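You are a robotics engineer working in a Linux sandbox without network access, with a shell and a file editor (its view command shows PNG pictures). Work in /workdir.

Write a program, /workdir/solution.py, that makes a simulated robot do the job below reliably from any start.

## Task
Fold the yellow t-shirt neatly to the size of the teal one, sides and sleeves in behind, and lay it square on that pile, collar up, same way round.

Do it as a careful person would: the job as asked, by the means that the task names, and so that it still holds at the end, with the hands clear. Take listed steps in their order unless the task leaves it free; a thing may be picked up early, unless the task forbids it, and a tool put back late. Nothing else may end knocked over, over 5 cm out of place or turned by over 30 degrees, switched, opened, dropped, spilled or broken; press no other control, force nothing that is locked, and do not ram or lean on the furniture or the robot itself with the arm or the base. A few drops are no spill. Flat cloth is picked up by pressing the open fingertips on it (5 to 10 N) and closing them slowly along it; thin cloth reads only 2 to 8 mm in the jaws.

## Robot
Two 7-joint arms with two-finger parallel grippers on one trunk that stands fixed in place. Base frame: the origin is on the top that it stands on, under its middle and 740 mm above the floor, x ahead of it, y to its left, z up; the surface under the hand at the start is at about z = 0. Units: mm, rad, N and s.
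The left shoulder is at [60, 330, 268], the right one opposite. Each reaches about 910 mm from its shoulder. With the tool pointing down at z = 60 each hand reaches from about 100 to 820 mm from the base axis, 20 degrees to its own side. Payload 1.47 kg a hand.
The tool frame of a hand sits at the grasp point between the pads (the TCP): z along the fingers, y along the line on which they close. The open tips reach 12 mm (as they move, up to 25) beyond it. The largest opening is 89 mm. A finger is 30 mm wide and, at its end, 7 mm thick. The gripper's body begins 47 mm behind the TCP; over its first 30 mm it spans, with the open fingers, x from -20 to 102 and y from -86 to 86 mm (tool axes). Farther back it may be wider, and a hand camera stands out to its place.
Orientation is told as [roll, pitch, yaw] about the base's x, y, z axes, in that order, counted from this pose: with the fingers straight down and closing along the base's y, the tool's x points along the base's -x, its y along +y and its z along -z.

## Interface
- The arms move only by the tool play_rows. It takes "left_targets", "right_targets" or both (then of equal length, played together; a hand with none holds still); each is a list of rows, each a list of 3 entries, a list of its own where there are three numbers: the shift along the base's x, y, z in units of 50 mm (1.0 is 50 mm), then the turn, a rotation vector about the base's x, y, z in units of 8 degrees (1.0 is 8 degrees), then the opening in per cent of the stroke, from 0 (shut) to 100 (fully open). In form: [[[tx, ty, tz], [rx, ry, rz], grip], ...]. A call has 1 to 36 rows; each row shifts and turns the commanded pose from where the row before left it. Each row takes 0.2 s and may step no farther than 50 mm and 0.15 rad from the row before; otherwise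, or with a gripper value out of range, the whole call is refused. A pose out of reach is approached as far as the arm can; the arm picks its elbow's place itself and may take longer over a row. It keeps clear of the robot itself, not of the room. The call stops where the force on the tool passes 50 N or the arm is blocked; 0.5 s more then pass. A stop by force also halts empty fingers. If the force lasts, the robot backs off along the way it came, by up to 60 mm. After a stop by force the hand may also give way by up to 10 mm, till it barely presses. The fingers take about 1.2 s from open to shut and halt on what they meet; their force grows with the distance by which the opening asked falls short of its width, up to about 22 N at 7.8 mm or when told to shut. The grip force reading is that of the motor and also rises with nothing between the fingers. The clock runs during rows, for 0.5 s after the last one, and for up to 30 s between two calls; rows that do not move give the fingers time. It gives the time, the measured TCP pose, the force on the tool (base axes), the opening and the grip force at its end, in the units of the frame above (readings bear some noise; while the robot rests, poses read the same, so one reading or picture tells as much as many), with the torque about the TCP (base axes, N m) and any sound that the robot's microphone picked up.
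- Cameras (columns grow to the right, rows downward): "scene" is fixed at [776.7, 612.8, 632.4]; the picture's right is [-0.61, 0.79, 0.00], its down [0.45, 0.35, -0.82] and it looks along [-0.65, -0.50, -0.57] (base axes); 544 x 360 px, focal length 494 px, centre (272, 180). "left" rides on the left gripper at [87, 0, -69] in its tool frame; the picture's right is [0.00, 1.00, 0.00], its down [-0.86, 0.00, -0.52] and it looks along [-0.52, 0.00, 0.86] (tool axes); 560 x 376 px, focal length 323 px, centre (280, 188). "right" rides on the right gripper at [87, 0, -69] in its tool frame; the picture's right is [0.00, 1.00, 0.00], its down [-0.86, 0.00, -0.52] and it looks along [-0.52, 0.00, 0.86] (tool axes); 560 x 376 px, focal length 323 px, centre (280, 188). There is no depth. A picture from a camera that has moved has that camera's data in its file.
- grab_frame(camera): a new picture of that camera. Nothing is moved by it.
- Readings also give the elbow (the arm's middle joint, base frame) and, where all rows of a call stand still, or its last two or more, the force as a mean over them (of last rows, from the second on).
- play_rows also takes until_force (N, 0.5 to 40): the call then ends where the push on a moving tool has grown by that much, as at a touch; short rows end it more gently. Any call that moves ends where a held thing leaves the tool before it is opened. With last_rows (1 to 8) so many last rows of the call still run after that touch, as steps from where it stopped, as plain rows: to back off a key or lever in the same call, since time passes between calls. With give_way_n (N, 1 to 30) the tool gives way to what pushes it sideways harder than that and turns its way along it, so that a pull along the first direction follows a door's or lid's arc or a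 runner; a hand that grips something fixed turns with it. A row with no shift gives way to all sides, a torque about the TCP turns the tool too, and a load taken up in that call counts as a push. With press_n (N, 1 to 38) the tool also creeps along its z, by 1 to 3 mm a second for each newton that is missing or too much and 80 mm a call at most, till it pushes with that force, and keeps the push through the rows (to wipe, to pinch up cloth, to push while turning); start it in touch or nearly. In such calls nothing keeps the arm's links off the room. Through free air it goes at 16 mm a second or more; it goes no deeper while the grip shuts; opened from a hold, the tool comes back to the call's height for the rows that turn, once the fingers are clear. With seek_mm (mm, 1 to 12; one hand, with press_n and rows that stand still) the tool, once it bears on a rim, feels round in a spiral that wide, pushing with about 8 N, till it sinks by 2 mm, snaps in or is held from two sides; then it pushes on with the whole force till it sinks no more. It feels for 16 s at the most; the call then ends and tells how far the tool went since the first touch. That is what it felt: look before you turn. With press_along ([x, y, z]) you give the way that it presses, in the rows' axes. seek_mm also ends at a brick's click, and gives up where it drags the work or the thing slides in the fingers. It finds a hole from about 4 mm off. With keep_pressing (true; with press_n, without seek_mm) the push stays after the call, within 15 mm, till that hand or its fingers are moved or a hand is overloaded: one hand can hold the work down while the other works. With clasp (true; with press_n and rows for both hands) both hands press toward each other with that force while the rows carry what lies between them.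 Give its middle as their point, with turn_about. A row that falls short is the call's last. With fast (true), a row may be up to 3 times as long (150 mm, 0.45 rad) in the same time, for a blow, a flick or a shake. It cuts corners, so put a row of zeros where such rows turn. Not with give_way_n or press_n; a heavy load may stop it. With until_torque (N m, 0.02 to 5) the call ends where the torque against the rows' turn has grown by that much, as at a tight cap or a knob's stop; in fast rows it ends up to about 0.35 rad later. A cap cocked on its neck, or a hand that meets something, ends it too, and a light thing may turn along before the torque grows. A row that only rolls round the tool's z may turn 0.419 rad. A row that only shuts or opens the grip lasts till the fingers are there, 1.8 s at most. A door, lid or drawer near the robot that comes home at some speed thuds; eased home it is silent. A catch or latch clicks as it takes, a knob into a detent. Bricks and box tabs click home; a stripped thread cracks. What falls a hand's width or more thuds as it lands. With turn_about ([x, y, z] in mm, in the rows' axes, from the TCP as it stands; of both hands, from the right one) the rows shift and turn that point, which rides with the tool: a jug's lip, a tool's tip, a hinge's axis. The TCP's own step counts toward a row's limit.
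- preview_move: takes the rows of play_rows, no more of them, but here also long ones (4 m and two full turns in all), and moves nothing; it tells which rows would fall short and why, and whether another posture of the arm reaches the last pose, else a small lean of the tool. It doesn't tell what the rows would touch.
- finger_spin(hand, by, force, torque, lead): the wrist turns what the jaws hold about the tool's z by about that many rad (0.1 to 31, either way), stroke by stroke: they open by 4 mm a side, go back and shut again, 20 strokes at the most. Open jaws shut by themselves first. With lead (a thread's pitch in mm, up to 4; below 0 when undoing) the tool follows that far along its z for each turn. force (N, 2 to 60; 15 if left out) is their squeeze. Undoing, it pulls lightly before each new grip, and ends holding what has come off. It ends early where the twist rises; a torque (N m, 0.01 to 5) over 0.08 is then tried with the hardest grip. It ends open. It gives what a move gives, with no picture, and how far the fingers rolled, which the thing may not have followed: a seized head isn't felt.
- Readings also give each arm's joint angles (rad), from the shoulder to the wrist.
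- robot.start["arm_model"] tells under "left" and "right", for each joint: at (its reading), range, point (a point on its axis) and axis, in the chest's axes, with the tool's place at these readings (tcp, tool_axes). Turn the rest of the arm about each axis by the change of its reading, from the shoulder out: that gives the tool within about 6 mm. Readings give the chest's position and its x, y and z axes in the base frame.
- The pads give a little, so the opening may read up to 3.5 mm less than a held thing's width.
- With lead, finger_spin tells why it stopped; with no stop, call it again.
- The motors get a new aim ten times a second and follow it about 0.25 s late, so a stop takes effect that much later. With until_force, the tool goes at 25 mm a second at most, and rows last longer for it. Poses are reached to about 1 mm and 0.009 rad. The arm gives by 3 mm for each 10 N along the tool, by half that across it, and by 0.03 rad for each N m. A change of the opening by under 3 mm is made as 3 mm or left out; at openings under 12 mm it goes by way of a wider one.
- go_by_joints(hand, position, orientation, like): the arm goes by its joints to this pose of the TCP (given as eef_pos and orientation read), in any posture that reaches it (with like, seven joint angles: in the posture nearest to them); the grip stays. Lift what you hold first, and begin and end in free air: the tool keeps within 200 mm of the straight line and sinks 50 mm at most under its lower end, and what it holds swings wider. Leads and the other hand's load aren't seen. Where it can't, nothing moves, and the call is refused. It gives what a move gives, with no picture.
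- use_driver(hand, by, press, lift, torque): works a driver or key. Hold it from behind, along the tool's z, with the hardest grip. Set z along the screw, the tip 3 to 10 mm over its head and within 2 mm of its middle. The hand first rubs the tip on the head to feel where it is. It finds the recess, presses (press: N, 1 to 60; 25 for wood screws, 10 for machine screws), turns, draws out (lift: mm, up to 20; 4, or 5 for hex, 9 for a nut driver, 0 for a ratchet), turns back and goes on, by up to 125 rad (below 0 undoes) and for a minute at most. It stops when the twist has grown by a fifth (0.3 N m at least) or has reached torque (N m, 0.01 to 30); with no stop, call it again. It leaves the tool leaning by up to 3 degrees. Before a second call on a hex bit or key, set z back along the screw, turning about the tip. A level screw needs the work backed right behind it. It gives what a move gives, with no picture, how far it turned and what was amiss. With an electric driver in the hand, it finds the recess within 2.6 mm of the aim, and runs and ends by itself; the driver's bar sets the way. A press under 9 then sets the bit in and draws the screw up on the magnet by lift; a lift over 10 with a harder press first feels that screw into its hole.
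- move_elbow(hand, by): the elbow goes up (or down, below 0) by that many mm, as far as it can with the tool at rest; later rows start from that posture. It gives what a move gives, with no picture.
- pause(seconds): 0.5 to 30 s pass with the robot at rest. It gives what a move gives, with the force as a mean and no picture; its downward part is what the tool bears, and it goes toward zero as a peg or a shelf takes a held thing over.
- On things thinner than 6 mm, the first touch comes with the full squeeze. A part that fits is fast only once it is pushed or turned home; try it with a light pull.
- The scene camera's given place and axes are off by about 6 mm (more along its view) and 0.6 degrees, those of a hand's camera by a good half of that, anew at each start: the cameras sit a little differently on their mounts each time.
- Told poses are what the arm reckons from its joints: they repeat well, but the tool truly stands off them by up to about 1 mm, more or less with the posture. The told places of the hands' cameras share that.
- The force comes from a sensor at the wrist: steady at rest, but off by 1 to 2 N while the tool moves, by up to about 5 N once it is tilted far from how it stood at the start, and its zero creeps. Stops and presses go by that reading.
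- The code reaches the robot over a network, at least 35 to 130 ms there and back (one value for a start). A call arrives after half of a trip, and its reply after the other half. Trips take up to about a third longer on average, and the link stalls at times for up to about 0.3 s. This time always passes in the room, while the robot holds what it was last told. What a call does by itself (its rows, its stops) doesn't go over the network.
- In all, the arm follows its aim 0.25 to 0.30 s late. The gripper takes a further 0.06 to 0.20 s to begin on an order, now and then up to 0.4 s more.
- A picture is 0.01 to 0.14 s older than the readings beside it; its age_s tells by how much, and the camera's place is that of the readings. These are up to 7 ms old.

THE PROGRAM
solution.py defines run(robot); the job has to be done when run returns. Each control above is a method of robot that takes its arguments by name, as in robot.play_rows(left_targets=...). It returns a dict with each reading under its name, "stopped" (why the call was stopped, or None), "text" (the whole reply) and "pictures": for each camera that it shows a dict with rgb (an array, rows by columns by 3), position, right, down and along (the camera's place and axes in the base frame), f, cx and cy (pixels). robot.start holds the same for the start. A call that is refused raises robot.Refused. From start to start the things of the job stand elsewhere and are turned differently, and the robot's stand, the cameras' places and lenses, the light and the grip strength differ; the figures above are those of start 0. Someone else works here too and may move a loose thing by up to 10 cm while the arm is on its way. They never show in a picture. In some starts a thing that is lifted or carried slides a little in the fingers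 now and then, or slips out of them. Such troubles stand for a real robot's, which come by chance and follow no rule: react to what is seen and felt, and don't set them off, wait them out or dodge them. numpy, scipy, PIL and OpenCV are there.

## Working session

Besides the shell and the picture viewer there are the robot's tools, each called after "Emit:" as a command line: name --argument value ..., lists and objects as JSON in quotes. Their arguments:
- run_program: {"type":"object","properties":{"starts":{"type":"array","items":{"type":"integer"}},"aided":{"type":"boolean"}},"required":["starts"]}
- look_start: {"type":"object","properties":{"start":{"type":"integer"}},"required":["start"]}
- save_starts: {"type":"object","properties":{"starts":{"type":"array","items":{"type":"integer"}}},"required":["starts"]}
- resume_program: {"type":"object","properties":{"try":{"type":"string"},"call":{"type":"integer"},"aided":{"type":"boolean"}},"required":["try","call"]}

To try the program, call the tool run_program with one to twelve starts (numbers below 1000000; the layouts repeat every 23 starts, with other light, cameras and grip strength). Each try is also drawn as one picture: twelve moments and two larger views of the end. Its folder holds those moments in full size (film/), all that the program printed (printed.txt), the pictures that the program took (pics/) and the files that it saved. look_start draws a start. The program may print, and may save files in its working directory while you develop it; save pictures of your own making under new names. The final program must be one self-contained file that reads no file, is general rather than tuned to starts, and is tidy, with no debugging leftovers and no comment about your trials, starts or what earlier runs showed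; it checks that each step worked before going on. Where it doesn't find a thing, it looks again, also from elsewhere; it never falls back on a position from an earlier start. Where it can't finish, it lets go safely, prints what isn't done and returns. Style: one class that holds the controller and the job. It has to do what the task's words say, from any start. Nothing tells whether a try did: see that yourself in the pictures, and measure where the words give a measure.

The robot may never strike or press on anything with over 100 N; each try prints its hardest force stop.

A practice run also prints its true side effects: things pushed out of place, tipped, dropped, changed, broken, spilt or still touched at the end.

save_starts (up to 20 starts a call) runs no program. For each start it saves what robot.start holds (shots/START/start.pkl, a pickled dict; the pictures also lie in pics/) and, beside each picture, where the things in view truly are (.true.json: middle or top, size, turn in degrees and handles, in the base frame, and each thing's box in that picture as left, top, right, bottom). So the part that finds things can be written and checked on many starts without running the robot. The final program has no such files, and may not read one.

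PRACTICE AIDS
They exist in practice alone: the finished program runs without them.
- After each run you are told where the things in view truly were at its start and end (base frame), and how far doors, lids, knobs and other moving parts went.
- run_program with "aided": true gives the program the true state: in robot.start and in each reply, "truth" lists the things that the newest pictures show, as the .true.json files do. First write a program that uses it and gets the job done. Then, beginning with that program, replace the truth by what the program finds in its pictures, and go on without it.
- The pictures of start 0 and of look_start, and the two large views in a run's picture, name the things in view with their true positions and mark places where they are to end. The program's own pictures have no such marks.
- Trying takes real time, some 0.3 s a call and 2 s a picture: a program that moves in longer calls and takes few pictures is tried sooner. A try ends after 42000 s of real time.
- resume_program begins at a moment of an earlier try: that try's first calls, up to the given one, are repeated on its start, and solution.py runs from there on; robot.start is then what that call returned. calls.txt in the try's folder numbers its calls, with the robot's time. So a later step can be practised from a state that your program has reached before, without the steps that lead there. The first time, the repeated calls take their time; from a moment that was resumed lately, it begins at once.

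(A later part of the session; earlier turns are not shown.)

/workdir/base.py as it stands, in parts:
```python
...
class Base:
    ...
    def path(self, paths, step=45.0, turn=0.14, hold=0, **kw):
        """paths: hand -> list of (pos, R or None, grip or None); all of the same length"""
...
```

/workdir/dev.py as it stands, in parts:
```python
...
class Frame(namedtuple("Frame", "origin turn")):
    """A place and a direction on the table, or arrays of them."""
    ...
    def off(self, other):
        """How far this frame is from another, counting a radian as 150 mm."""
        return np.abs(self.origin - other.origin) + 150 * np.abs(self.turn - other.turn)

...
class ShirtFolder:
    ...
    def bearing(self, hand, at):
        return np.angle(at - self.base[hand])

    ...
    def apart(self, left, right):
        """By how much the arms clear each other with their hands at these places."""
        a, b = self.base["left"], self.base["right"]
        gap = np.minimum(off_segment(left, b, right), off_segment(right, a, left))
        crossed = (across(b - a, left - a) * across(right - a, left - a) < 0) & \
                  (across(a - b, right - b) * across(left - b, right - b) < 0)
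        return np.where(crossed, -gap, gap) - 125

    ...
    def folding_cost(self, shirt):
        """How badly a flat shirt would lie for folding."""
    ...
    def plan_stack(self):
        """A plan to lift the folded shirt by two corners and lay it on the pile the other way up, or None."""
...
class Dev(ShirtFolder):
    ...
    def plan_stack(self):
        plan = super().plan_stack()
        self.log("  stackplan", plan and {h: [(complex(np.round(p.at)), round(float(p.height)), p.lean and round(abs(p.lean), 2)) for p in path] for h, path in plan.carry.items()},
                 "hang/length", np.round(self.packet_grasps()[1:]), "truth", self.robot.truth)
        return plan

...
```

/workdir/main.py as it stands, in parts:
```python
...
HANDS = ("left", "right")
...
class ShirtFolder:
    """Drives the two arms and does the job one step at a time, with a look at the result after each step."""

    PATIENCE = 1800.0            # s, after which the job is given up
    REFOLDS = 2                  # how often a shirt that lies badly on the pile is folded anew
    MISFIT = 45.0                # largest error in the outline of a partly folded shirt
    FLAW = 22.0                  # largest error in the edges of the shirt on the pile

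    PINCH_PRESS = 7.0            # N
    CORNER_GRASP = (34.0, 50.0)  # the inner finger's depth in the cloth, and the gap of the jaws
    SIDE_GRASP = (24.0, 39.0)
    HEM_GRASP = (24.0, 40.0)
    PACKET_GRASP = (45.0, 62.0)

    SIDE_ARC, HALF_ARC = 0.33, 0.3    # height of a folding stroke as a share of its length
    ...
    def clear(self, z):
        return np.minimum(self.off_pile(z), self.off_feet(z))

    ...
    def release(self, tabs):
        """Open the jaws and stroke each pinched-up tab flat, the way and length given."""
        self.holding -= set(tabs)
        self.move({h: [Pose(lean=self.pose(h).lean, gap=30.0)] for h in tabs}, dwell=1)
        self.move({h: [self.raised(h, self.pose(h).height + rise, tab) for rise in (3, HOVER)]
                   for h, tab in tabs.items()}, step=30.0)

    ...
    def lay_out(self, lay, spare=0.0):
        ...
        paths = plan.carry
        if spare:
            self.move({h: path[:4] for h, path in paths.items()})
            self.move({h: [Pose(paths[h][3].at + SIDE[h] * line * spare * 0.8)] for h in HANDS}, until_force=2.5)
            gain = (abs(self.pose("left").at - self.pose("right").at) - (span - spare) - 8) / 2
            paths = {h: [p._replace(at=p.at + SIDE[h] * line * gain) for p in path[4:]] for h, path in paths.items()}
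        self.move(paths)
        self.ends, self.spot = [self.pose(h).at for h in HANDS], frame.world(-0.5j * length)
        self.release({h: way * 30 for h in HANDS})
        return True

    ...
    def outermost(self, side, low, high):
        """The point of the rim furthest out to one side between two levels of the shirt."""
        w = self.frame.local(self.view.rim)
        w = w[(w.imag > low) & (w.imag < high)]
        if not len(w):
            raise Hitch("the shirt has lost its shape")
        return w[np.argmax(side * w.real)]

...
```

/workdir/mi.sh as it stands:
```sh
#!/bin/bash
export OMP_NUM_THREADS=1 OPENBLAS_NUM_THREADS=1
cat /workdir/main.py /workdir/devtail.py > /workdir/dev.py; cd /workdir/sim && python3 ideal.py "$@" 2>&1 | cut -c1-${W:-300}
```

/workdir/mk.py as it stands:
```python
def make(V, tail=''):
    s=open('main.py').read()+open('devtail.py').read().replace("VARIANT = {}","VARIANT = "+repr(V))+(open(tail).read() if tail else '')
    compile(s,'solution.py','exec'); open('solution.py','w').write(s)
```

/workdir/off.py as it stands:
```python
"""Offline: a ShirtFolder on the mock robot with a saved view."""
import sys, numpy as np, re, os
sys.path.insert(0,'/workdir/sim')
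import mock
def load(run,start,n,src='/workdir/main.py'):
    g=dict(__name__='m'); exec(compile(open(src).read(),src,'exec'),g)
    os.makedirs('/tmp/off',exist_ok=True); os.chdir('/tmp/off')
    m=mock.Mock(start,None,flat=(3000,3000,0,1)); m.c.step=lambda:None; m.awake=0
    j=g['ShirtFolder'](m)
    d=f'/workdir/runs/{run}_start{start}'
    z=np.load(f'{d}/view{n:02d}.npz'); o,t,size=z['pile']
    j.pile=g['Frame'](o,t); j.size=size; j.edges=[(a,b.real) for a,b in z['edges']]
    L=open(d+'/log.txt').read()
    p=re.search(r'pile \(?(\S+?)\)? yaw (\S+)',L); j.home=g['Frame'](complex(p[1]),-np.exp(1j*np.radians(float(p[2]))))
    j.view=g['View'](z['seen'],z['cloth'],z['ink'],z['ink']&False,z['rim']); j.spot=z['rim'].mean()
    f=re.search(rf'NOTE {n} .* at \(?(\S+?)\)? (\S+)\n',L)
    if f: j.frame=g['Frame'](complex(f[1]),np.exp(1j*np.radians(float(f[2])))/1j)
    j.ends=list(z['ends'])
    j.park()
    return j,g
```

```bash
cd /workdir && cat > /tmp/t5.py <<'E'
import sys; sys.path.insert(0,'/workdir')
import off, re, os, numpy as np
src=open('/workdir/off.py').read().replace("d=f'/workdir/runs/{run}_start{start}'","d=f'/tmp/mock/start{start}' if run=='m' else f'/workdir/runs/{run}_start{start}'")
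open('/workdir/off.py','w').write(src)
import importlib; importlib.reload(off)
from off import *
def spy(j):
    Y=j.yaws; C=j.hands_clear
    def yaws(hand,path,closings,slack):
        r=Y(hand,path,closings,slack); b=np.array([j.bearing(hand,p.at) for p in path]); all_=Y(hand,path,closings,9.)
        print('     ',hand,np.round(path[0].at),'got',[np.round(y-b,1).tolist() for y in r]); return r
    j.yaws=yaws
    j.hands_clear=lambda a,b:(print('      clear',C(a,b), round(j.apart(a.at,b.at))),C(a,b))[1]
    R=j.robot.preview_move
    def pv(**k):
        r=R(**k); print('      preview',r['text'][:150]); return r
    j.robot.preview_move=pv
j,g=load('m',10,10); spy(j); print(j.pile, j.plan_stack() is not None)
globals().update({k:v for k,v in g.items() if k[0]!='_'})
print(j.folding_cost(Frame(np.array([j.frame.origin]),np.array([j.frame.turn]))), j.folding_cost(j.frame))
E
OMP_NUM_THREADS=1 timeout 500 python3 /tmp/t5.py; grep -h "NOTE.*spread" /workdir/runs/017_*/log.txt | cut -c1-220 | awk '{for(i=1;i<=NF;i++) if($i ~ /^misfit/){split($i,a,"="); if(a[2]!="inf" && a[2]+0<35) print}}'
```

```text
      left (452-49j) got [[1.1, 1.2, 1.2, 1.4, 1.4, 1.4, 1.5, 1.5, 1.5], [-2.0, -2.0, -1.9, -1.8, -1.7, -1.7, -1.7, -1.7, -1.7]]
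      right (318-99j) got [[-0.4, -0.2, 0.0, 0.1, 0.3, 0.3, 0.6, 0.6, 0.6]]
      clear False 3
      clear False 3
Frame(origin=np.complex128(564.2659912109375+128.836669921875j), turn=np.complex128(-0.36265707245779144-0.9319226619180071j)) False
[626.230456] 626.2304560003406
NOTE 6 spread score=1148.0 hems=[1.0, 1.0] sleeves=[0.0, 0.0] front=0.0 misfit=8.95 ends=[(332.46+118.72j), (235.29-148.57j)] at (681-149j) 161
NOTE 6 spread score=752.0 hems=[1.0, 1.0] sleeves=[1.0, 0.0] front=1.0 misfit=21.22 ends=[(447.11+168.16j), (181.1+71.68j)] at (391-274j) 103
NOTE 7 spread score=1224.0 hems=[1.0, 1.0] sleeves=[0.0, 1.0] front=0.0 misfit=18.08 ends=[(179.8+143.07j), (178.17-141.8j)] at (570+52j) -175
NOTE 8 spread score=760.0 hems=[1.0, 1.0] sleeves=[0.0, 0.0] front=0.0 misfit=7.24 ends=[(147.24+140.3j), (148.55-140.39j)] at (582+9j) -179
NOTE 5 spread score=356.0 hems=[1.0, 1.0] sleeves=[0.0, 1.0] front=0.0 misfit=26.29 ends=[(528.48+286.13j), (669.18+42.8j)] at (251-43j) 33
NOTE 6 spread score=720.0 hems=[1.0, 1.0] sleeves=[0.0, 1.0] front=0.0 misfit=22.13 ends=[(527.25+286.42j), (669.79+43.76j)] at (262-46j) 31
NOTE 21 spread score=1268.0 hems=[1.0, 1.0] sleeves=[1.0, 1.0] front=0.0 misfit=9.82 ends=[(527.77+286.88j), (671.29+41.43j)] at (273-50j) 34
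NOTE 6 spread score=1000.0 hems=[1.0, 1.0] sleeves=[0.0, 0.0] front=0.0 misfit=9.68 ends=[(529.17+241.21j), (667.73-3.29j)] at (250-90j) 31
NOTE 5 spread score=796.0 hems=[1.0, 1.0] sleeves=[0.0, 1.0] front=0.0 misfit=17.91 ends=[(170.69+88.46j), (369.3-148.11j)] at (602-52j) 144
NOTE 7 spread score=1256.0 hems=[1.0, 1.0] sleeves=[0.0, 0.0] front=0.0 misfit=6.23 ends=[(162.52+141.35j), (163.9-138.94j)] at (566+43j) -175
NOTE 21 spread score=600.0 hems=[1.0, 1.0] sleeves=[0.0, 0.0] front=0.0 misfit=34.79 ends=[(528.71+271.93j), (667.97+27.82j)] at (245-41j) 30
NOTE 9 spread score=1036.0 hems=[1.0, 1.0] sleeves=[0.0, 0.0] front=0.0 misfit=11.42 ends=[(528.11+288.95j), (669.13+44.08j)] at (246-40j) 31
NOTE 9 spread score=1348.0 hems=[1.0, 1.0] sleeves=[1.0, 1.0] front=0.0 misfit=10.28 ends=[(192.78+141.25j), (193.89-141.28j)] at (603+7j) 179
NOTE 6 spread score=900.0 hems=[1.0, 1.0] sleeves=[1.0, 0.0] front=1.0 misfit=21.8 ends=[(182.04-71.39j), (445.93-168.18j)] at (487+239j) -114
NOTE 7 spread score=660.0 hems=[0.0, 1.0] sleeves=[1.0, 1.0] front=0.0 misfit=32.61 ends=[(267.16+153.01j), (215.5-119.51j)] at (583-2j) 175
NOTE 9 spread score=1056.0 hems=[1.0, 1.0] sleeves=[0.0, 1.0] front=0.0 misfit=9.83 ends=[(263.31+154.87j), (214.81-124.8j)] at (644-22j) 173
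NOTE 15 spread score=1160.0 hems=[1.0, 1.0] sleeves=[1.0, 1.0] front=1.0 misfit=8.82 ends=[(181.69-71.44j), (446.2-168.5j)] at (457+278j) -109
NOTE 16 spread score=1128.0 hems=[1.0, 1.0] sleeves=[0.0, 1.0] front=0.0 misfit=11.28 ends=[(264.39+155.57j), (216.59-124.17j)] at (626-21j) 175
NOTE 19 spread score=1100.0 hems=[1.0, 1.0] sleeves=[0.0, 1.0] front=0.0 misfit=19.6 ends=[] at (625-19j) 175
NOTE 6 spread score=1068.0 hems=[1.0, 1.0] sleeves=[1.0, 0.0] front=1.0 misfit=11.82 ends=[(182.26-70.52j), (444.84-168.08j)] at (464+274j) -111
NOTE 7 spread score=1136.0 hems=[1.0, 1.0] sleeves=[1.0, 1.0] front=0.0 misfit=11.36 ends=[(265.34+155.84j), (216.2-123.55j)] at (632-11j) 175
NOTE 10 spread score=1064.0 hems=[1.0, 1.0] sleeves=[0.0, 1.0] front=0.0 misfit=16.34 ends=[] at (636-5j) 176
NOTE 5 spread score=816.0 hems=[1.0, 1.0] sleeves=[1.0, 1.0] front=0.0 misfit=23.4 ends=[(179.47+141.4j), (179.35-140.85j)] at (597+17j) -177
NOTE 6 spread score=1200.0 hems=[1.0, 1.0] sleeves=[0.0, 1.0] front=0.0 misfit=8.35 ends=[(179.32+141.92j), (182.66-141.55j)] at (587+7j) -179
```

```bash
cd /workdir && cat > /tmp/t6.py <<'E'
import sys; sys.path.insert(0,'/workdir')
from off import *
import glob
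for run,pat in (('017','/workdir/runs/017_start*'),('m','/tmp/mock/start*')):
  for d in sorted(glob.glob(pat)):
    s=int(d.split('start')[-1])
    if run=='m' and s>22: continue
    L=open(d+'/log.txt').read()
    notes=re.findall(r'NOTE (\d+) (\w+) (.*)',L)
    for (n,w,t),(n2,w2,t2) in zip(notes,notes[1:]):
        if w=='spread' and w2!='spread' and w2!='drawn' and 'had=[1.0] ' in t2+' ' or (w=='spread' and w2=='hitch'):
            g=dict(__name__='m'); exec(compile(open('/workdir/main.py').read(),'m','exec'),g) if 'G' not in globals() else None
            if 'G' not in globals(): G=g
            j=G['ShirtFolder'].__new__(G['ShirtFolder'])
            z=np.load(f'{d}/view{int(n):02d}.npz'); o,tt,size=z['pile']
            j.pile=G['Frame'](o,tt); j.size=size; j.edges=[(a,b.real) for a,b in z['edges']]; j.base={'left':60+330j,'right':60-330j}; j.unfit=[]
            p=re.search(r'pile \(?(\S+?)\)? yaw (\S+)',L); j.home=G['Frame'](complex(p[1]),-np.exp(1j*np.radians(float(p[2]))))
            f=re.search(r' at \(?(\S+?)\)? (\S+)$',t)
            if f:
                fr=G['Frame'](complex(f[1]),np.exp(1j*np.radians(float(f[2])))/1j)
                print(run,s,s%23,n,w2,f[1],f[2],round(float(j.folding_cost(fr))))
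E
OMP_NUM_THREADS=1 timeout 500 python3 /tmp/t6.py
```

```text
017 325 3 6 fold 681-149j 161 102
017 327 5 7 fold 570+52j -175 72
017 328 6 6 hitch 21+312j -2 1367
017 328 6 8 fold 582+9j -179 107
017 330 8 6 fold 262-46j 31 184
017 330 8 21 fold 273-50j 34 213
017 332 10 6 fold 250-90j 31 93
017 334 12 7 fold 566+43j -175 73
017 334 12 21 hitch 245-41j 30 177
017 337 15 9 fold 246-40j 31 183
017 338 16 9 fold 603+7j 179 14
017 338 16 14 hitch 386-69j 90 1726
017 340 18 9 fold 644-22j 173 16
017 341 19 16 hitch 626-21j 175 11
017 341 19 19 fold 625-19j 175 11
017 342 20 7 hitch 632-11j 175 13
017 342 20 10 fold 636-5j 176 13
017 343 21 6 fold 587+7j -179 16
m 0 0 6 fold 601+4j -178 15
m 1 1 7 fold 581+16j -178 46
m 10 10 5 fold 459-279j 110 524
m 10 10 20 fold 615+2j -179 16
m 11 11 7 fold 603+12j -178 21
m 12 12 5 fold 591-5j 179 80
m 13 13 6 fold 613-8j 180 13
m 14 14 6 fold 647+61j -171 14
m 15 15 6 fold 591-0j 180 73
m 16 16 6 fold 445-280j 107 575
m 16 16 23 fold 621-21j 177 14
m 17 17 6 fold 218-75j 31 113
m 18 18 5 fold 653-59j 170 15
m 19 19 6 fold 655+59j -170 15
m 2 2 7 fold 199+85j -18 64
m 20 20 6 fold 658-59j 171 15
m 21 21 6 fold 624+0j 178 14
m 22 22 8 fold 590+0j 179 126
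m 3 3 5 fold 658-46j 171 57
m 4 4 5 fold 232-100j 30 50
m 5 5 7 fold 621-6j 179 18
m 6 6 7 fold 570+27j -179 123
m 7 7 7 fold 169-3j 31 219
m 8 8 6 fold 586+5j 180 57
m 9 9 7 fold 240-85j 30 84
```

```bash
cd /workdir && python3 - <<'E'
s=open('main.py').read()
old='''        if min(side * self.outermost(side, 105, 190).real for side in (1, -1)) < 180 - 5 * self.lays or \\
                any(self.frame.off(frame) < 15 for frame in self.unfit):
            return False
'''
new='''        if min(side * self.outermost(side, 105, 190).real for side in (1, -1)) < 180 - 5 * self.lays or \\
                self.folding_cost(self.frame) > self.AWKWARD + 80 * self.restarts or \\
                any(self.frame.off(frame) < 15 for frame in self.unfit):
            return False
'''
assert old in s; s=s.replace(old,new)
old='''    FLAW = 22.0 '''
new='''    AWKWARD = 380.0              # folding cost above which a flat shirt is rather laid out anew
    FLAW = 22.0 '''
assert old in s; s=s.replace(old,new)
open('main.py','w').write(s)
E
time timeout 570 ./mi.sh "[10,16,7,22,1,8,346,352,367,349]" ""; cd /workdir; python3 -c "import mk; mk.make({'all':{'CAP':14000}})"; cp main.py main_018.py
```

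```text
10 L10 OK   t=378 act=0 prev=58 wall=23 {'off': [6, 0], 'edges': [1.0, 10.0, -10.0, -5.0], 'neck': [-4, 1], 'top': 58, 'red': 1800, 'fill': 0.9, 'ops': 'dLLLLfffS'} | The yellow shirt lies folded on the pile. | []
16 L16 OK   t=431 act=0 prev=65 wall=26 {'off': [2, -1], 'edges': [-10.0, 2.0, -3.0, 8.0], 'neck': [-6, 7], 'top': 58, 'red': 1797, 'fill': 0.91, 'ops': 'ddLLLLfffS'} | The yellow shirt lies folded on the pile. | []
7 L7 OK   t=475 act=0 prev=81 wall=29 {'off': [19, -1], 'edges': [-6.0, 6.0, -4.0, 7.0], 'neck': [13, 9], 'top': 58, 'red': 1798, 'fill': 0.88, 'ops': 'dLLLLLfffS'} | The yellow shirt lies folded on the pile. | []
22 L22 OK   t=542 act=0 prev=112 wall=32 {'off': [6, 0], 'edges': [-15.0, -3.0, 3.0, 5.0], 'neck': [-14, 14], 'top': 58, 'red': 1798, 'fill': 0.91, 'ops': 'ddLLLLLfffS'} | The yellow shirt lies folded on the pile. | []
1 L1 OK   t=434 act=0 prev=70 wall=25 {'off': [4, -1], 'edges': [-2.0, 6.0, -5.0, 2.0], 'neck': [1, 5], 'top': 58, 'red': 1794, 'fill': 0.91, 'ops': 'dLLLLfffS'} | The yellow shirt lies folded on the pile. | ["140 left: the arm would meet the robot's body [113.  89.  31.] [ 277. -359.   31.]"]
8 L8 OK   t=401 act=0 prev=62 wall=25 {'off': [20, 2], 'edges': [2.0, 14.0, -6.0, 2.0], 'neck': [10, 4], 'top': 58, 'red': 1803, 'fill': 0.9, 'ops': 'ddLLLfffS'} | The yellow shirt lies folded on the pile. | []
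346 L1 OK   t=443 act=0 prev=76 wall=27 {'off': [3, 0], 'edges': [-5.0, 6.0, -20.0, -7.0], 'neck': [2, -9], 'top': 58, 'red': 1793, 'fill': 0.93, 'ops': 'ddLLLLfffS'} | The yellow shirt lies folded on the pile. | ['bump']
352 L7 OK   t=560 act=0 prev=103 wall=37 {'off': [10, 0], 'edges': [-8.0, 8.0, -12.0, 5.0], 'neck': [0, -2], 'top': 58, 'red': 1793, 'fill': 0.89, 'ops': 'ddLLLLLLfffS'} | The yellow shirt lies folded on the pile. | ['225 the force on the left tool passed 50 N']
367 L22 OK   t=432 act=0 prev=70 wall=25 {'off': [12, -1], 'edges': [-7.0, 14.0, 1.0, 10.0], 'neck': [-5, 14], 'top': 58, 'red': 1799, 'fill': 0.87, 'ops': 'dLLLfffS'} | The yellow shirt lies folded on the pile. | []
349 L4 OK   t=451 act=0 prev=69 wall=25 {'off': [2, -12], 'edges': [-11.0, 2.0, -13.0, 1.0], 'neck': [-7, -2], 'top': 58, 'red': 1800, 'fill': 0.9, 'ops': 'dLLLLfffS'} | The yellow shirt lies folded on the pile. | ['bump']
real	2m26.375s
user	4m21.558s
sys	0m1.854s
```

```bash
cd /tmp/mock && grep -n -B8 -A6 "passed 50" start352/log.txt | cut -c1-220; grep -n -B6 -A6 "robot's body" start1/log.txt | cut -c1-220 | head -60
```

```text
117-  #152 [13|208.8] lay_out/take/take n=4 L[621, 243, 35] F[0, 0, 0] w50.0/0 R[359, -162, 35] F[0, 0, 0] w50.0/0
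118-  #153 [13|210.1] lay_out/take/take/pinch/press n=4 L[621, 243, 20] F[0, 0, 7] w50.0/0 R[359, -162, 20] F[0, 0, 7] w50.0/0
119-  #154 [13|212.4] lay_out/lay_out/take/take/pinch n=9 L[605, 228, 22] F[0, 0, 7] w3.0/20 R[365, -141, 22] F[0, 0, 7] w3.0/20
120-  took {'left': ((1-1j), 569, 34), 'right': ((1+2j), 339, 34)}
121-  #155 [13|217.3] <genexpr>/lay_out/lay_out n=22 L[744, 120, 435] F[0, 0, 0] w3.0/20 R[487, -206, 439] F[0, 0, 0] w3.0/20
122-  #157 [13|218.9] <genexpr>/lay_out/lay_out n=1 L[758, 137, 435] F[-2, -2, 0] w3.0/20 R[472, -223, 439] F[2, 2, 0] w3.0/20 STOP stopped in row 1 (right hand): the force on the tool changed by as much as asked
123-  #159 [13|223.1] <genexpr>/lay_out/lay_out n=18 L[447, 400, 31] F[-1, -2, 0] w3.0/20 R[153, 50, 31] F[1, 2, 0] w3.0/20
124-  #161 [13|224.1] lay_out/release/release n=2 L[447, 400, 31] F[0, 0, 0] w30.0/0 R[153, 50, 31] F[0, 0, 0] w30.0/0
125:  #162 [13|225.1] lay_out/release/release n=5 L[425, 418, 57] F[0, 0, 32] w30.0/0 R[131, 69, 57] F[0, 0, 0] w30.0/0 STOP the force on the left tool passed 50 N
126:NOTE 6 hitch the force on the left tool passed 50 N 
127-  #163 [13|226.2] let_go/let_go n=3 L[425, 418, 57] F[0, 0, 28] w45.0/0 R[131, 69, 57] F[0, 0, 0] w45.0/0
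128-  #164 [13|227.3] let_go/let_go n=3 L[425, 418, 57] F[0, 0, 28] w45.0/0 R[131, 69, 57] F[0, 0, 0] w45.0/0
129-  #165 [14|228.4] let_go/let_go/park n=3 L[425, 418, 149] F[0, 0, 0] w45.0/0 R[131, 69, 149] F[0, 0, 0] w45.0/0
130-  #167 [14|233.4] let_go/let_go/park n=22 L[259, 568, 324] F[0, 0, 0] w89.0/0 R[259, -568, 324] F[0, 0, 0] w89.0/0
131-  #169 [14|235.4] top_shirt/top_shirt/fly n=7 L[269, 469, 352] F[0, 0, 0] w89.0/0 R[259, -568, 324] F[0, 0, 0] w89.0/0
132-  pile (305+493j) yaw 39 size (188+228j) true None white None found True
63-  #86 [9|128.2] lay_out/lay_out/take/take/pinch n=9 L[389, 178, 22] F[0, 0, 7] w3.0/20 R[433, -256, 22] F[0, 0, 7] w3.0/20
64-  took {'left': ((-4-1j), 357, 34), 'right': ((2-2j), 381, 34)}
65-  #87 [9|133.5] <genexpr>/lay_out/lay_out n=24 L[499, 200, 419] F[0, 0, 0] w3.0/20 R[639, -197, 419] F[0, 0, 0] w3.0/20
66-  #89 [9|135.4] <genexpr>/lay_out/lay_out n=1 L[488, 230, 419] F[1, -3, 0] w3.0/20 R[650, -227, 419] F[-1, 3, 0] w3.0/20
67-  #91 [9|139.4] <genexpr>/lay_out/lay_out n=17 L[113, 89, 31] F[0, -1, 0] w3.0/20 R[277, -359, 31] F[0, 1, 0] w3.0/20
68-  #93 [9|140.4] lay_out/release/release n=2 L[113, 89, 31] F[0, 0, 0] w30.0/0 R[277, -359, 31] F[0, 0, 0] w30.0/0
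69:  #94 [9|140.9] lay_out/release/release n=5 L[113, 89, 31] F[0, 0, 0] w30.0/0 R[277, -359, 31] F[0, 0, 0] w30.0/0 STOP blocked: left: the arm would meet the robot's body
70:NOTE 3 hitch blocked: left: the arm would meet the robot's body 
71-  #95 [9|142.0] let_go/let_go n=3 L[113, 89, 31] F[0, 0, 0] w45.0/0 R[277, -359, 31] F[0, 0, 0] w45.0/0
72-  #96 [9|143.1] let_go/let_go n=3 L[113, 89, 31] F[0, 0, 0] w45.0/0 R[277, -359, 31] F[0, 0, 0] w45.0/0
73-  #97 [9|144.2] let_go/let_go/park n=3 L[113, 89, 149] F[0, 0, 0] w45.0/0 R[277, -359, 149] F[0, 0, 0] w45.0/0
74-  #99 [10|150.4] let_go/let_go/park n=28 L[259, 567, 324] F[0, 0, 0] w89.0/0 R[259, -567, 324] F[0, 0, 0] w89.0/0
75-  #101 [10|152.4] top_shirt/top_shirt/fly n=7 L[259, 568, 324] F[0, 0, 0] w89.0/0 R[251, -543, 352] F[0, 0, 0] w89.0/0
76-  pile (284-579j) yaw 103 size (188+229j) true None white None found True
77-  #104 [10|156.9] inspect/look/fly n=19 L[259, 568, 324] F[0, 0, 0] w89.0/0 R[304, -114, 522] F[0, 0, 0] w89.0/0
78-  #107 [10|160.8] inspect/inspect/park n=16 R[259, -567, 324] F[0, 0, 0] w89.0/0
79-NOTE 4 spread score=796.0 hems=[0.0, 1.0] sleeves=[1.0, 1.0] front=0.0 misfit=181.54 ends=[(113.4+89.1j), (276.6-359.1j)] at (358+74j) -122
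80-  plan span 461 cost 105 at (150-75j) way -150 side 1 swap False
81:  #108 preview nexpr>/lay_out/lay_out/plan_take/approach/feasible: would fall short: row 13 (left: the arm would meet the robot's body)
82:  #109 preview nexpr>/lay_out/lay_out/plan_take/approach/feasible: would fall short: row 13 (left: the arm would meet the robot's body)
83:  #110 preview nexpr>/lay_out/lay_out/plan_take/approach/feasible: would fall short: row 8 (left: the arm would meet the robot's body)
84:  #111 preview nexpr>/lay_out/lay_out/plan_take/approach/feasible: would fall short: row 8 (left: the arm would meet the robot's body)
85-  plan span 461 cost 109 at (150+75j) way 150 side 1 swap False
86:  #112 preview nexpr>/lay_out/lay_out/plan_take/approach/feasible: would fall short: row 13 (right: the arm would meet the robot's body)
87-  #114 [11|165.3] lay_out/take/take n=17 L[96, 106, 99] F[0, 0, 0] w50.0/0 R[504, -148, 99] F[0, 0, 0] w50.0/0
88-  #117 [11|166.8] lay_out/take/take n=4 L[100, 104, 35] F[0, 0, 0] w50.0/0 R[504, -150, 35] F[0, 0, 0] w50.0/0
89-  #118 [11|168.1] lay_out/take/take/pinch/press n=4 L[100, 104, 20] F[0, 0, 7] w50.0/0 R[504, -150, 20] F[0, 0, 7] w50.0/0
90-  #119 [11|170.4] lay_out/lay_out/take/take/pinch n=9 L[118, 91, 22] F[0, 0, 7] w3.0/20 R[483, -144, 22] F[0, 0, 7] w3.0/20
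91-  took {'left': ((-4-1j), 223, 34), 'right': (-2j, 484, 34)}
92-  #120 [11|177.1] <genexpr>/lay_out/lay_out n=31 L[613, 50, 438] F[0, 0, 0] w3.0/20 R[408, -317, 439] F[0, 0, 0] w3.0/20
```

```bash
cd /workdir && python3 - <<'E'
s=open('main.py').read()
old='''        self.release({h: way * 30 for h in HANDS})
'''
new='''        self.release({h: way * np.clip(self.clear(end) - 30, 5, 30) for h, end in zip(HANDS, self.ends)})
'''
assert old in s; s=s.replace(old,new)
open('main.py','w').write(s)
E
time timeout 570 ./mi.sh "[352,353]" ""; cd /workdir; python3 -c "import mk; mk.make({'all':{'CAP':14000}})"; cp main.py main_018.py; tail -5 solution.py
```

```text
353 L8 OK   t=374 act=0 prev=57 wall=23 {'off': [1, 1], 'edges': [-6.0, 2.0, 12.0, 15.0], 'neck': [0, 23], 'top': 58, 'red': 1802, 'fill': 0.92, 'ops': 'dLLLfffS'} | The yellow shirt lies folded on the pile. | []
352 L7 OK   t=555 act=0 prev=102 wall=33 {'off': [14, -1], 'edges': [-8.0, -0.0, -3.0, 9.0], 'neck': [-9, 8], 'top': 58, 'red': 1793, 'fill': 0.91, 'ops': 'ddLLLLLLfffS'} | The yellow shirt lies folded on the pile. | []
        job.run()
    except Exception as e:
        log(traceback.format_exc())
        job.note("end")
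        print("EXC", repr(e)[:100])
real	0m33.593s
user	0m53.514s
sys	0m0.665s
```

Emit:
run_program --starts '[346,347,349,352,353,354,356,357,358,359,362,367]' --aided false

```text
start 346: the program ran to its end; ended at 448 s after 259 calls; force stops 0; side effects: none; picture: runs/018_start346/film.png
truly, at the start (base frame, mm): yellow t-shirt middle [243.0, -49.0, 26.0], its own corners (two of the hem, then the upper outer ends) [[227.0, -39.0, 1.0], [249.0, -102.0, 1.0], [264.0, -141.0, 5.0], [192.0, 36.0, 1.0]], the middle of its top edge [222.0, -162.0, 1.0], 24% lying open; folded teal t-shirt middle [367.0, 271.0, 31.0], turned 97.0 degrees; folded white t-shirt middle [365.0, 275.0, 10.0], turned 95.0 degrees
truly, at the end (base frame, mm): yellow t-shirt middle [386.0, 269.0, 54.0], its own corners (two of the hem, then the upper outer ends) [[305.0, 218.0, 62.0], [307.0, 340.0, 48.0], [341.0, 291.0, 67.0], [336.0, 277.0, 61.0]], the middle of its top edge [270.0, 258.0, 43.0], 30% lying open; folded teal t-shirt middle [365.0, 268.0, 31.0], turned 96.0 degrees; folded white t-shirt middle [363.0, 264.0, 10.0], turned 95.0 degrees
The yellow shirt lies folded on the pile.

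start 347: the program ran to its end; ended at 493 s after 299 calls; force stops 0; side effects: none; picture: runs/018_start347/film.png
truly, at the start (base frame, mm): yellow t-shirt middle [199.0, 34.0, 26.0], its own corners (two of the hem, then the upper outer ends) [[215.0, 23.0, 1.0], [198.0, 88.0, 1.0], [187.0, 129.0, 5.0], [242.0, -55.0, 1.0]], the middle of its top edge [231.0, 145.0, 1.0], 24% lying open; folded teal t-shirt middle [312.0, -186.0, 31.0], turned -68.0 degrees; folded white t-shirt middle [314.0, -194.0, 10.0], turned -71.0 degrees
truly, at the end (base frame, mm): yellow t-shirt middle [307.0, -185.0, 54.0], its own corners (two of the hem, then the upper outer ends) [[367.0, -98.0, 49.0], [389.0, -225.0, 45.0], [346.0, -142.0, 60.0], [355.0, -198.0, 47.0]], the middle of its top edge [425.0, -146.0, 43.0], 30% lying open
The yellow shirt lies folded on the pile.

start 349: the program ran to its end; ended at 1126 s after 707 calls; force stops 0; side effects: tee pile was pushed out of place; tee pile was pushed out of place; dried tee is still touched; picture: runs/018_start349/film.png
truly, at the start (base frame, mm): yellow t-shirt middle [464.0, -140.0, 26.0], its own corners (two of the hem, then the upper outer ends) [[476.0, -125.0, 1.0], [410.0, -138.0, 1.0], [369.0, -146.0, 5.0], [555.0, -102.0, 1.0]], the middle of its top edge [355.0, -101.0, 1.0], 24% lying open
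truly, at the end (base frame, mm): yellow t-shirt middle [360.0, -90.0, 11.0], its own corners (two of the hem, then the upper outer ends) [[278.0, -94.0, 26.0], [308.0, -163.0, 12.0], [318.0, -82.0, 6.0], [352.0, -145.0, 11.0]], the middle of its top edge [250.0, -142.0, 4.0], 27% lying open; folded teal t-shirt middle [391.0, 196.0, 31.0], turned -91.0 degrees; folded white t-shirt middle [461.0, 179.0, 10.0], turned -96.0 degrees
Trying again: the fingers caught no cloth.
Trying again: the fingers caught no cloth.
EXC TimeoutError()

start 352: the program ran to its end; ended at 1136 s after 726 calls; force stops 0; side effects: tee pile was pushed out of place; dried tee is still touched; picture: runs/018_start352/film.png
truly, at the start (base frame, mm): yellow t-shirt middle [217.0, -11.0, 26.0], its own corners (two of the hem, then the upper outer ends) [[213.0, 8.0, 1.0], [184.0, -52.0, 1.0], [166.0, -91.0, 5.0], [241.0, 85.0, 1.0]], the middle of its top edge [122.0, -75.0, 1.0], 24% lying open; folded teal t-shirt middle [394.0, 234.0, 31.0], turned 17.0 degrees; folded white t-shirt middle [400.0, 230.0, 10.0], turned 15.0 degrees
truly, at the end (base frame, mm): yellow t-shirt middle [365.0, 177.0, 5.0], its own corners (two of the hem, then the upper outer ends) [[377.0, -82.0, 11.0], [614.0, 120.0, 10.0], [483.0, 391.0, 19.0], [121.0, 94.0, 15.0]], the middle of its top edge [345.0, 197.0, 10.0], 75% lying open; folded white t-shirt middle [330.0, 504.0, 10.0], turned 38.0 degrees; folded teal t-shirt middle [319.0, 497.0, 31.0], turned 41.0 degrees
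Trying again: the cloth slipped from the left hand.
EXC TimeoutError()

start 353: the program ran to its end; ended at 563 s after 323 calls; force stops 0; side effects: none; picture: runs/018_start353/film.png
truly, at the start (base frame, mm): yellow t-shirt middle [318.0, -33.0, 26.0], its own corners (two of the hem, then the upper outer ends) [[312.0, -15.0, 1.0], [289.0, -78.0, 1.0], [276.0, -118.0, 5.0], [332.0, 65.0, 1.0]], the middle of its top edge [230.0, -107.0, 1.0], 24% lying open; folded teal t-shirt middle [569.0, 172.0, 31.0], turned 24.0 degrees; folded white t-shirt middle [576.0, 171.0, 10.0], turned 22.0 degrees
truly, at the end (base frame, mm): yellow t-shirt middle [574.0, 158.0, 56.0], its own corners (two of the hem, then the upper outer ends) [[485.0, 203.0, 46.0], [585.0, 226.0, 49.0], [570.0, 211.0, 56.0], [589.0, 210.0, 55.0]], the middle of its top edge [498.0, 263.0, 43.0], 30% lying open
The yellow shirt lies folded on the pile.

start 354: the program ran to its end; ended at 579 s after 335 calls; force stops 0; side effects: none; picture: runs/018_start354/film.png
truly, at the start (base frame, mm): yellow t-shirt middle [307.0, -45.0, 26.0], its own corners (two of the hem, then the upper outer ends) [[294.0, -31.0, 1.0], [300.0, -98.0, 1.0], [304.0, -140.0, 5.0], [280.0, 50.0, 1.0]], the middle of its top edge [257.0, -148.0, 1.0], 24% lying open; folded teal t-shirt middle [475.0, 235.0, 31.0], turned 47.0 degrees; folded white t-shirt middle [482.0, 240.0, 10.0], turned 44.0 degrees
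truly, at the end (base frame, mm): yellow t-shirt middle [493.0, 212.0, 56.0], its own corners (two of the hem, then the upper outer ends) [[396.0, 204.0, 47.0], [494.0, 295.0, 52.0], [432.0, 218.0, 60.0], [502.0, 263.0, 61.0]], the middle of its top edge [401.0, 304.0, 43.0], 30% lying open
The yellow shirt lies folded on the pile.

start 356: the program ran to its end; ended at 905 s after 487 calls; force stops 0; side effects: none; picture: runs/018_start356/film.png
truly, at the start (base frame, mm): yellow t-shirt middle [298.0, 454.0, 26.0], its own corners (two of the hem, then the upper outer ends) [[284.0, 467.0, 1.0], [292.0, 401.0, 1.0], [298.0, 359.0, 5.0], [266.0, 547.0, 1.0]], the middle of its top edge [253.0, 348.0, 1.0], 24% lying open
truly, at the end (base frame, mm): yellow t-shirt middle [408.0, 774.0, 54.0], its own corners (two of the hem, then the upper outer ends) [[318.0, 745.0, 56.0], [328.0, 838.0, 52.0], [360.0, 772.0, 60.0], [371.0, 767.0, 53.0]], the middle of its top edge [289.0, 781.0, 43.0], 30% lying open; folded white t-shirt middle [396.0, 780.0, 10.0], turned 84.0 degrees
The yellow shirt lies folded on the pile.

start 357: the program ran to its end; ended at 1164 s after 795 calls; force stops 0; side effects: tee pile was pushed out of place; dried tee is still touched; picture: runs/018_start357/film.png
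truly, at the start (base frame, mm): yellow t-shirt middle [210.0, 34.0, 26.0], its own corners (two of the hem, then the upper outer ends) [[210.0, 53.0, 1.0], [169.0, 0.0, 1.0], [143.0, -34.0, 5.0], [254.0, 122.0, 1.0]], the middle of its top edge [104.0, -9.0, 1.0], 24% lying open; folded teal t-shirt middle [384.0, 165.0, 31.0], turned 49.0 degrees; folded white t-shirt middle [387.0, 170.0, 10.0], turned 47.0 degrees
truly, at the end (base frame, mm): yellow t-shirt middle [362.0, -18.0, 12.0], its own corners (two of the hem, then the upper outer ends) [[256.0, -30.0, 21.0], [317.0, -104.0, 18.0], [348.0, -64.0, 14.0], [311.0, 11.0, 10.0]], the middle of its top edge [266.0, -85.0, 2.0], 28% lying open
Trying again: the fingers caught no cloth.
Trying again: stopped in row 1 (left hand): the arm was blocked (arm near the robot's body); the commanded pose is now the measured one.
Trying again: the fingers caught no cloth.
Trying again: the fingers found nothing to press on.
Trying again: the fingers found nothing to press on.
EXC TimeoutError()

start 358: the program ran to its end; ended at 873 s after 534 calls; force stops 0; side effects: none; picture: runs/018_start358/film.png
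truly, at the start (base frame, mm): yellow t-shirt middle [498.0, 171.0, 26.0], its own corners (two of the hem, then the upper outer ends) [[488.0, 187.0, 1.0], [481.0, 120.0, 1.0], [477.0, 78.0, 5.0], [488.0, 269.0, 1.0]], the middle of its top edge [430.0, 78.0, 1.0], 24% lying open
truly, at the end (base frame, mm): yellow t-shirt middle [778.0, 320.0, 56.0], its own corners (two of the hem, then the upper outer ends) [[710.0, 369.0, 47.0], [801.0, 383.0, 53.0], [735.0, 377.0, 47.0], [799.0, 368.0, 64.0]], the middle of its top edge [714.0, 433.0, 32.0], 30% lying open
The yellow shirt lies folded on the pile.

start 359: the program ran to its end; ended at 761 s after 446 calls; force stops 0; side effects: none; picture: runs/018_start359/film.png
truly, at the start (base frame, mm): yellow t-shirt middle [407.0, 448.0, 26.0], its own corners (two of the hem, then the upper outer ends) [[390.0, 458.0, 1.0], [413.0, 395.0, 1.0], [429.0, 356.0, 5.0], [355.0, 532.0, 1.0]], the middle of its top edge [387.0, 335.0, 1.0], 24% lying open; folded teal t-shirt middle [443.0, 637.0, 31.0], turned 72.0 degrees; folded white t-shirt middle [448.0, 643.0, 10.0], turned 69.0 degrees
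truly, at the end (base frame, mm): yellow t-shirt middle [467.0, 623.0, 53.0], its own corners (two of the hem, then the upper outer ends) [[367.0, 584.0, 47.0], [415.0, 708.0, 47.0], [458.0, 680.0, 51.0], [443.0, 644.0, 46.0]], the middle of its top edge [351.0, 670.0, 43.0], 32% lying open; folded white t-shirt middle [445.0, 633.0, 10.0], turned 70.0 degrees
The yellow shirt lies folded on the pile.

start 362: the program ran to its end; ended at 560 s after 316 calls; force stops 0; side effects: none; picture: runs/018_start362/film.png
truly, at the start (base frame, mm): yellow t-shirt middle [250.0, 57.0, 26.0], its own corners (two of the hem, then the upper outer ends) [[244.0, 75.0, 1.0], [220.0, 12.0, 1.0], [206.0, -27.0, 5.0], [266.0, 154.0, 1.0]], the middle of its top edge [160.0, -15.0, 1.0], 24% lying open; folded teal t-shirt middle [493.0, 236.0, 31.0], turned 48.0 degrees; folded white t-shirt middle [497.0, 241.0, 10.0], turned 46.0 degrees
truly, at the end (base frame, mm): yellow t-shirt middle [508.0, 219.0, 54.0], its own corners (two of the hem, then the upper outer ends) [[431.0, 220.0, 59.0], [502.0, 306.0, 45.0], [468.0, 231.0, 65.0], [438.0, 211.0, 62.0]], the middle of its top edge [407.0, 309.0, 40.0], 33% lying open
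The yellow shirt lies folded on the pile.

start 367: the program ran to its end; ended at 1015 s after 606 calls; force stops 0; side effects: tee pile was pushed out of place; dried tee is still touched; picture: runs/018_start367/film.png
truly, at the start (base frame, mm): yellow t-shirt middle [221.0, -8.0, 26.0], its own corners (two of the hem, then the upper outer ends) [[204.0, 0.0, 1.0], [236.0, -59.0, 1.0], [256.0, -96.0, 5.0], [158.0, 68.0, 1.0]], the middle of its top edge [217.0, -122.0, 1.0], 24% lying open; folded teal t-shirt middle [277.0, 266.0, 31.0], turned 90.0 degrees; folded white t-shirt middle [278.0, 275.0, 10.0], turned 87.0 degrees
truly, at the end (base frame, mm): yellow t-shirt middle [210.0, 295.0, 6.0], its own corners (two of the hem, then the upper outer ends) [[414.0, 461.0, 2.0], [413.0, 149.0, 10.0], [99.0, 55.0, 15.0], [97.0, 501.0, 28.0]], the middle of its top edge [205.0, 280.0, 7.0], 72% lying open
Trying again: the left hand fell short.
Trying again: the left hand fell short.
Trying again: the left hand fell short.
Trying again: the left hand fell short.
EXC TimeoutError()
```

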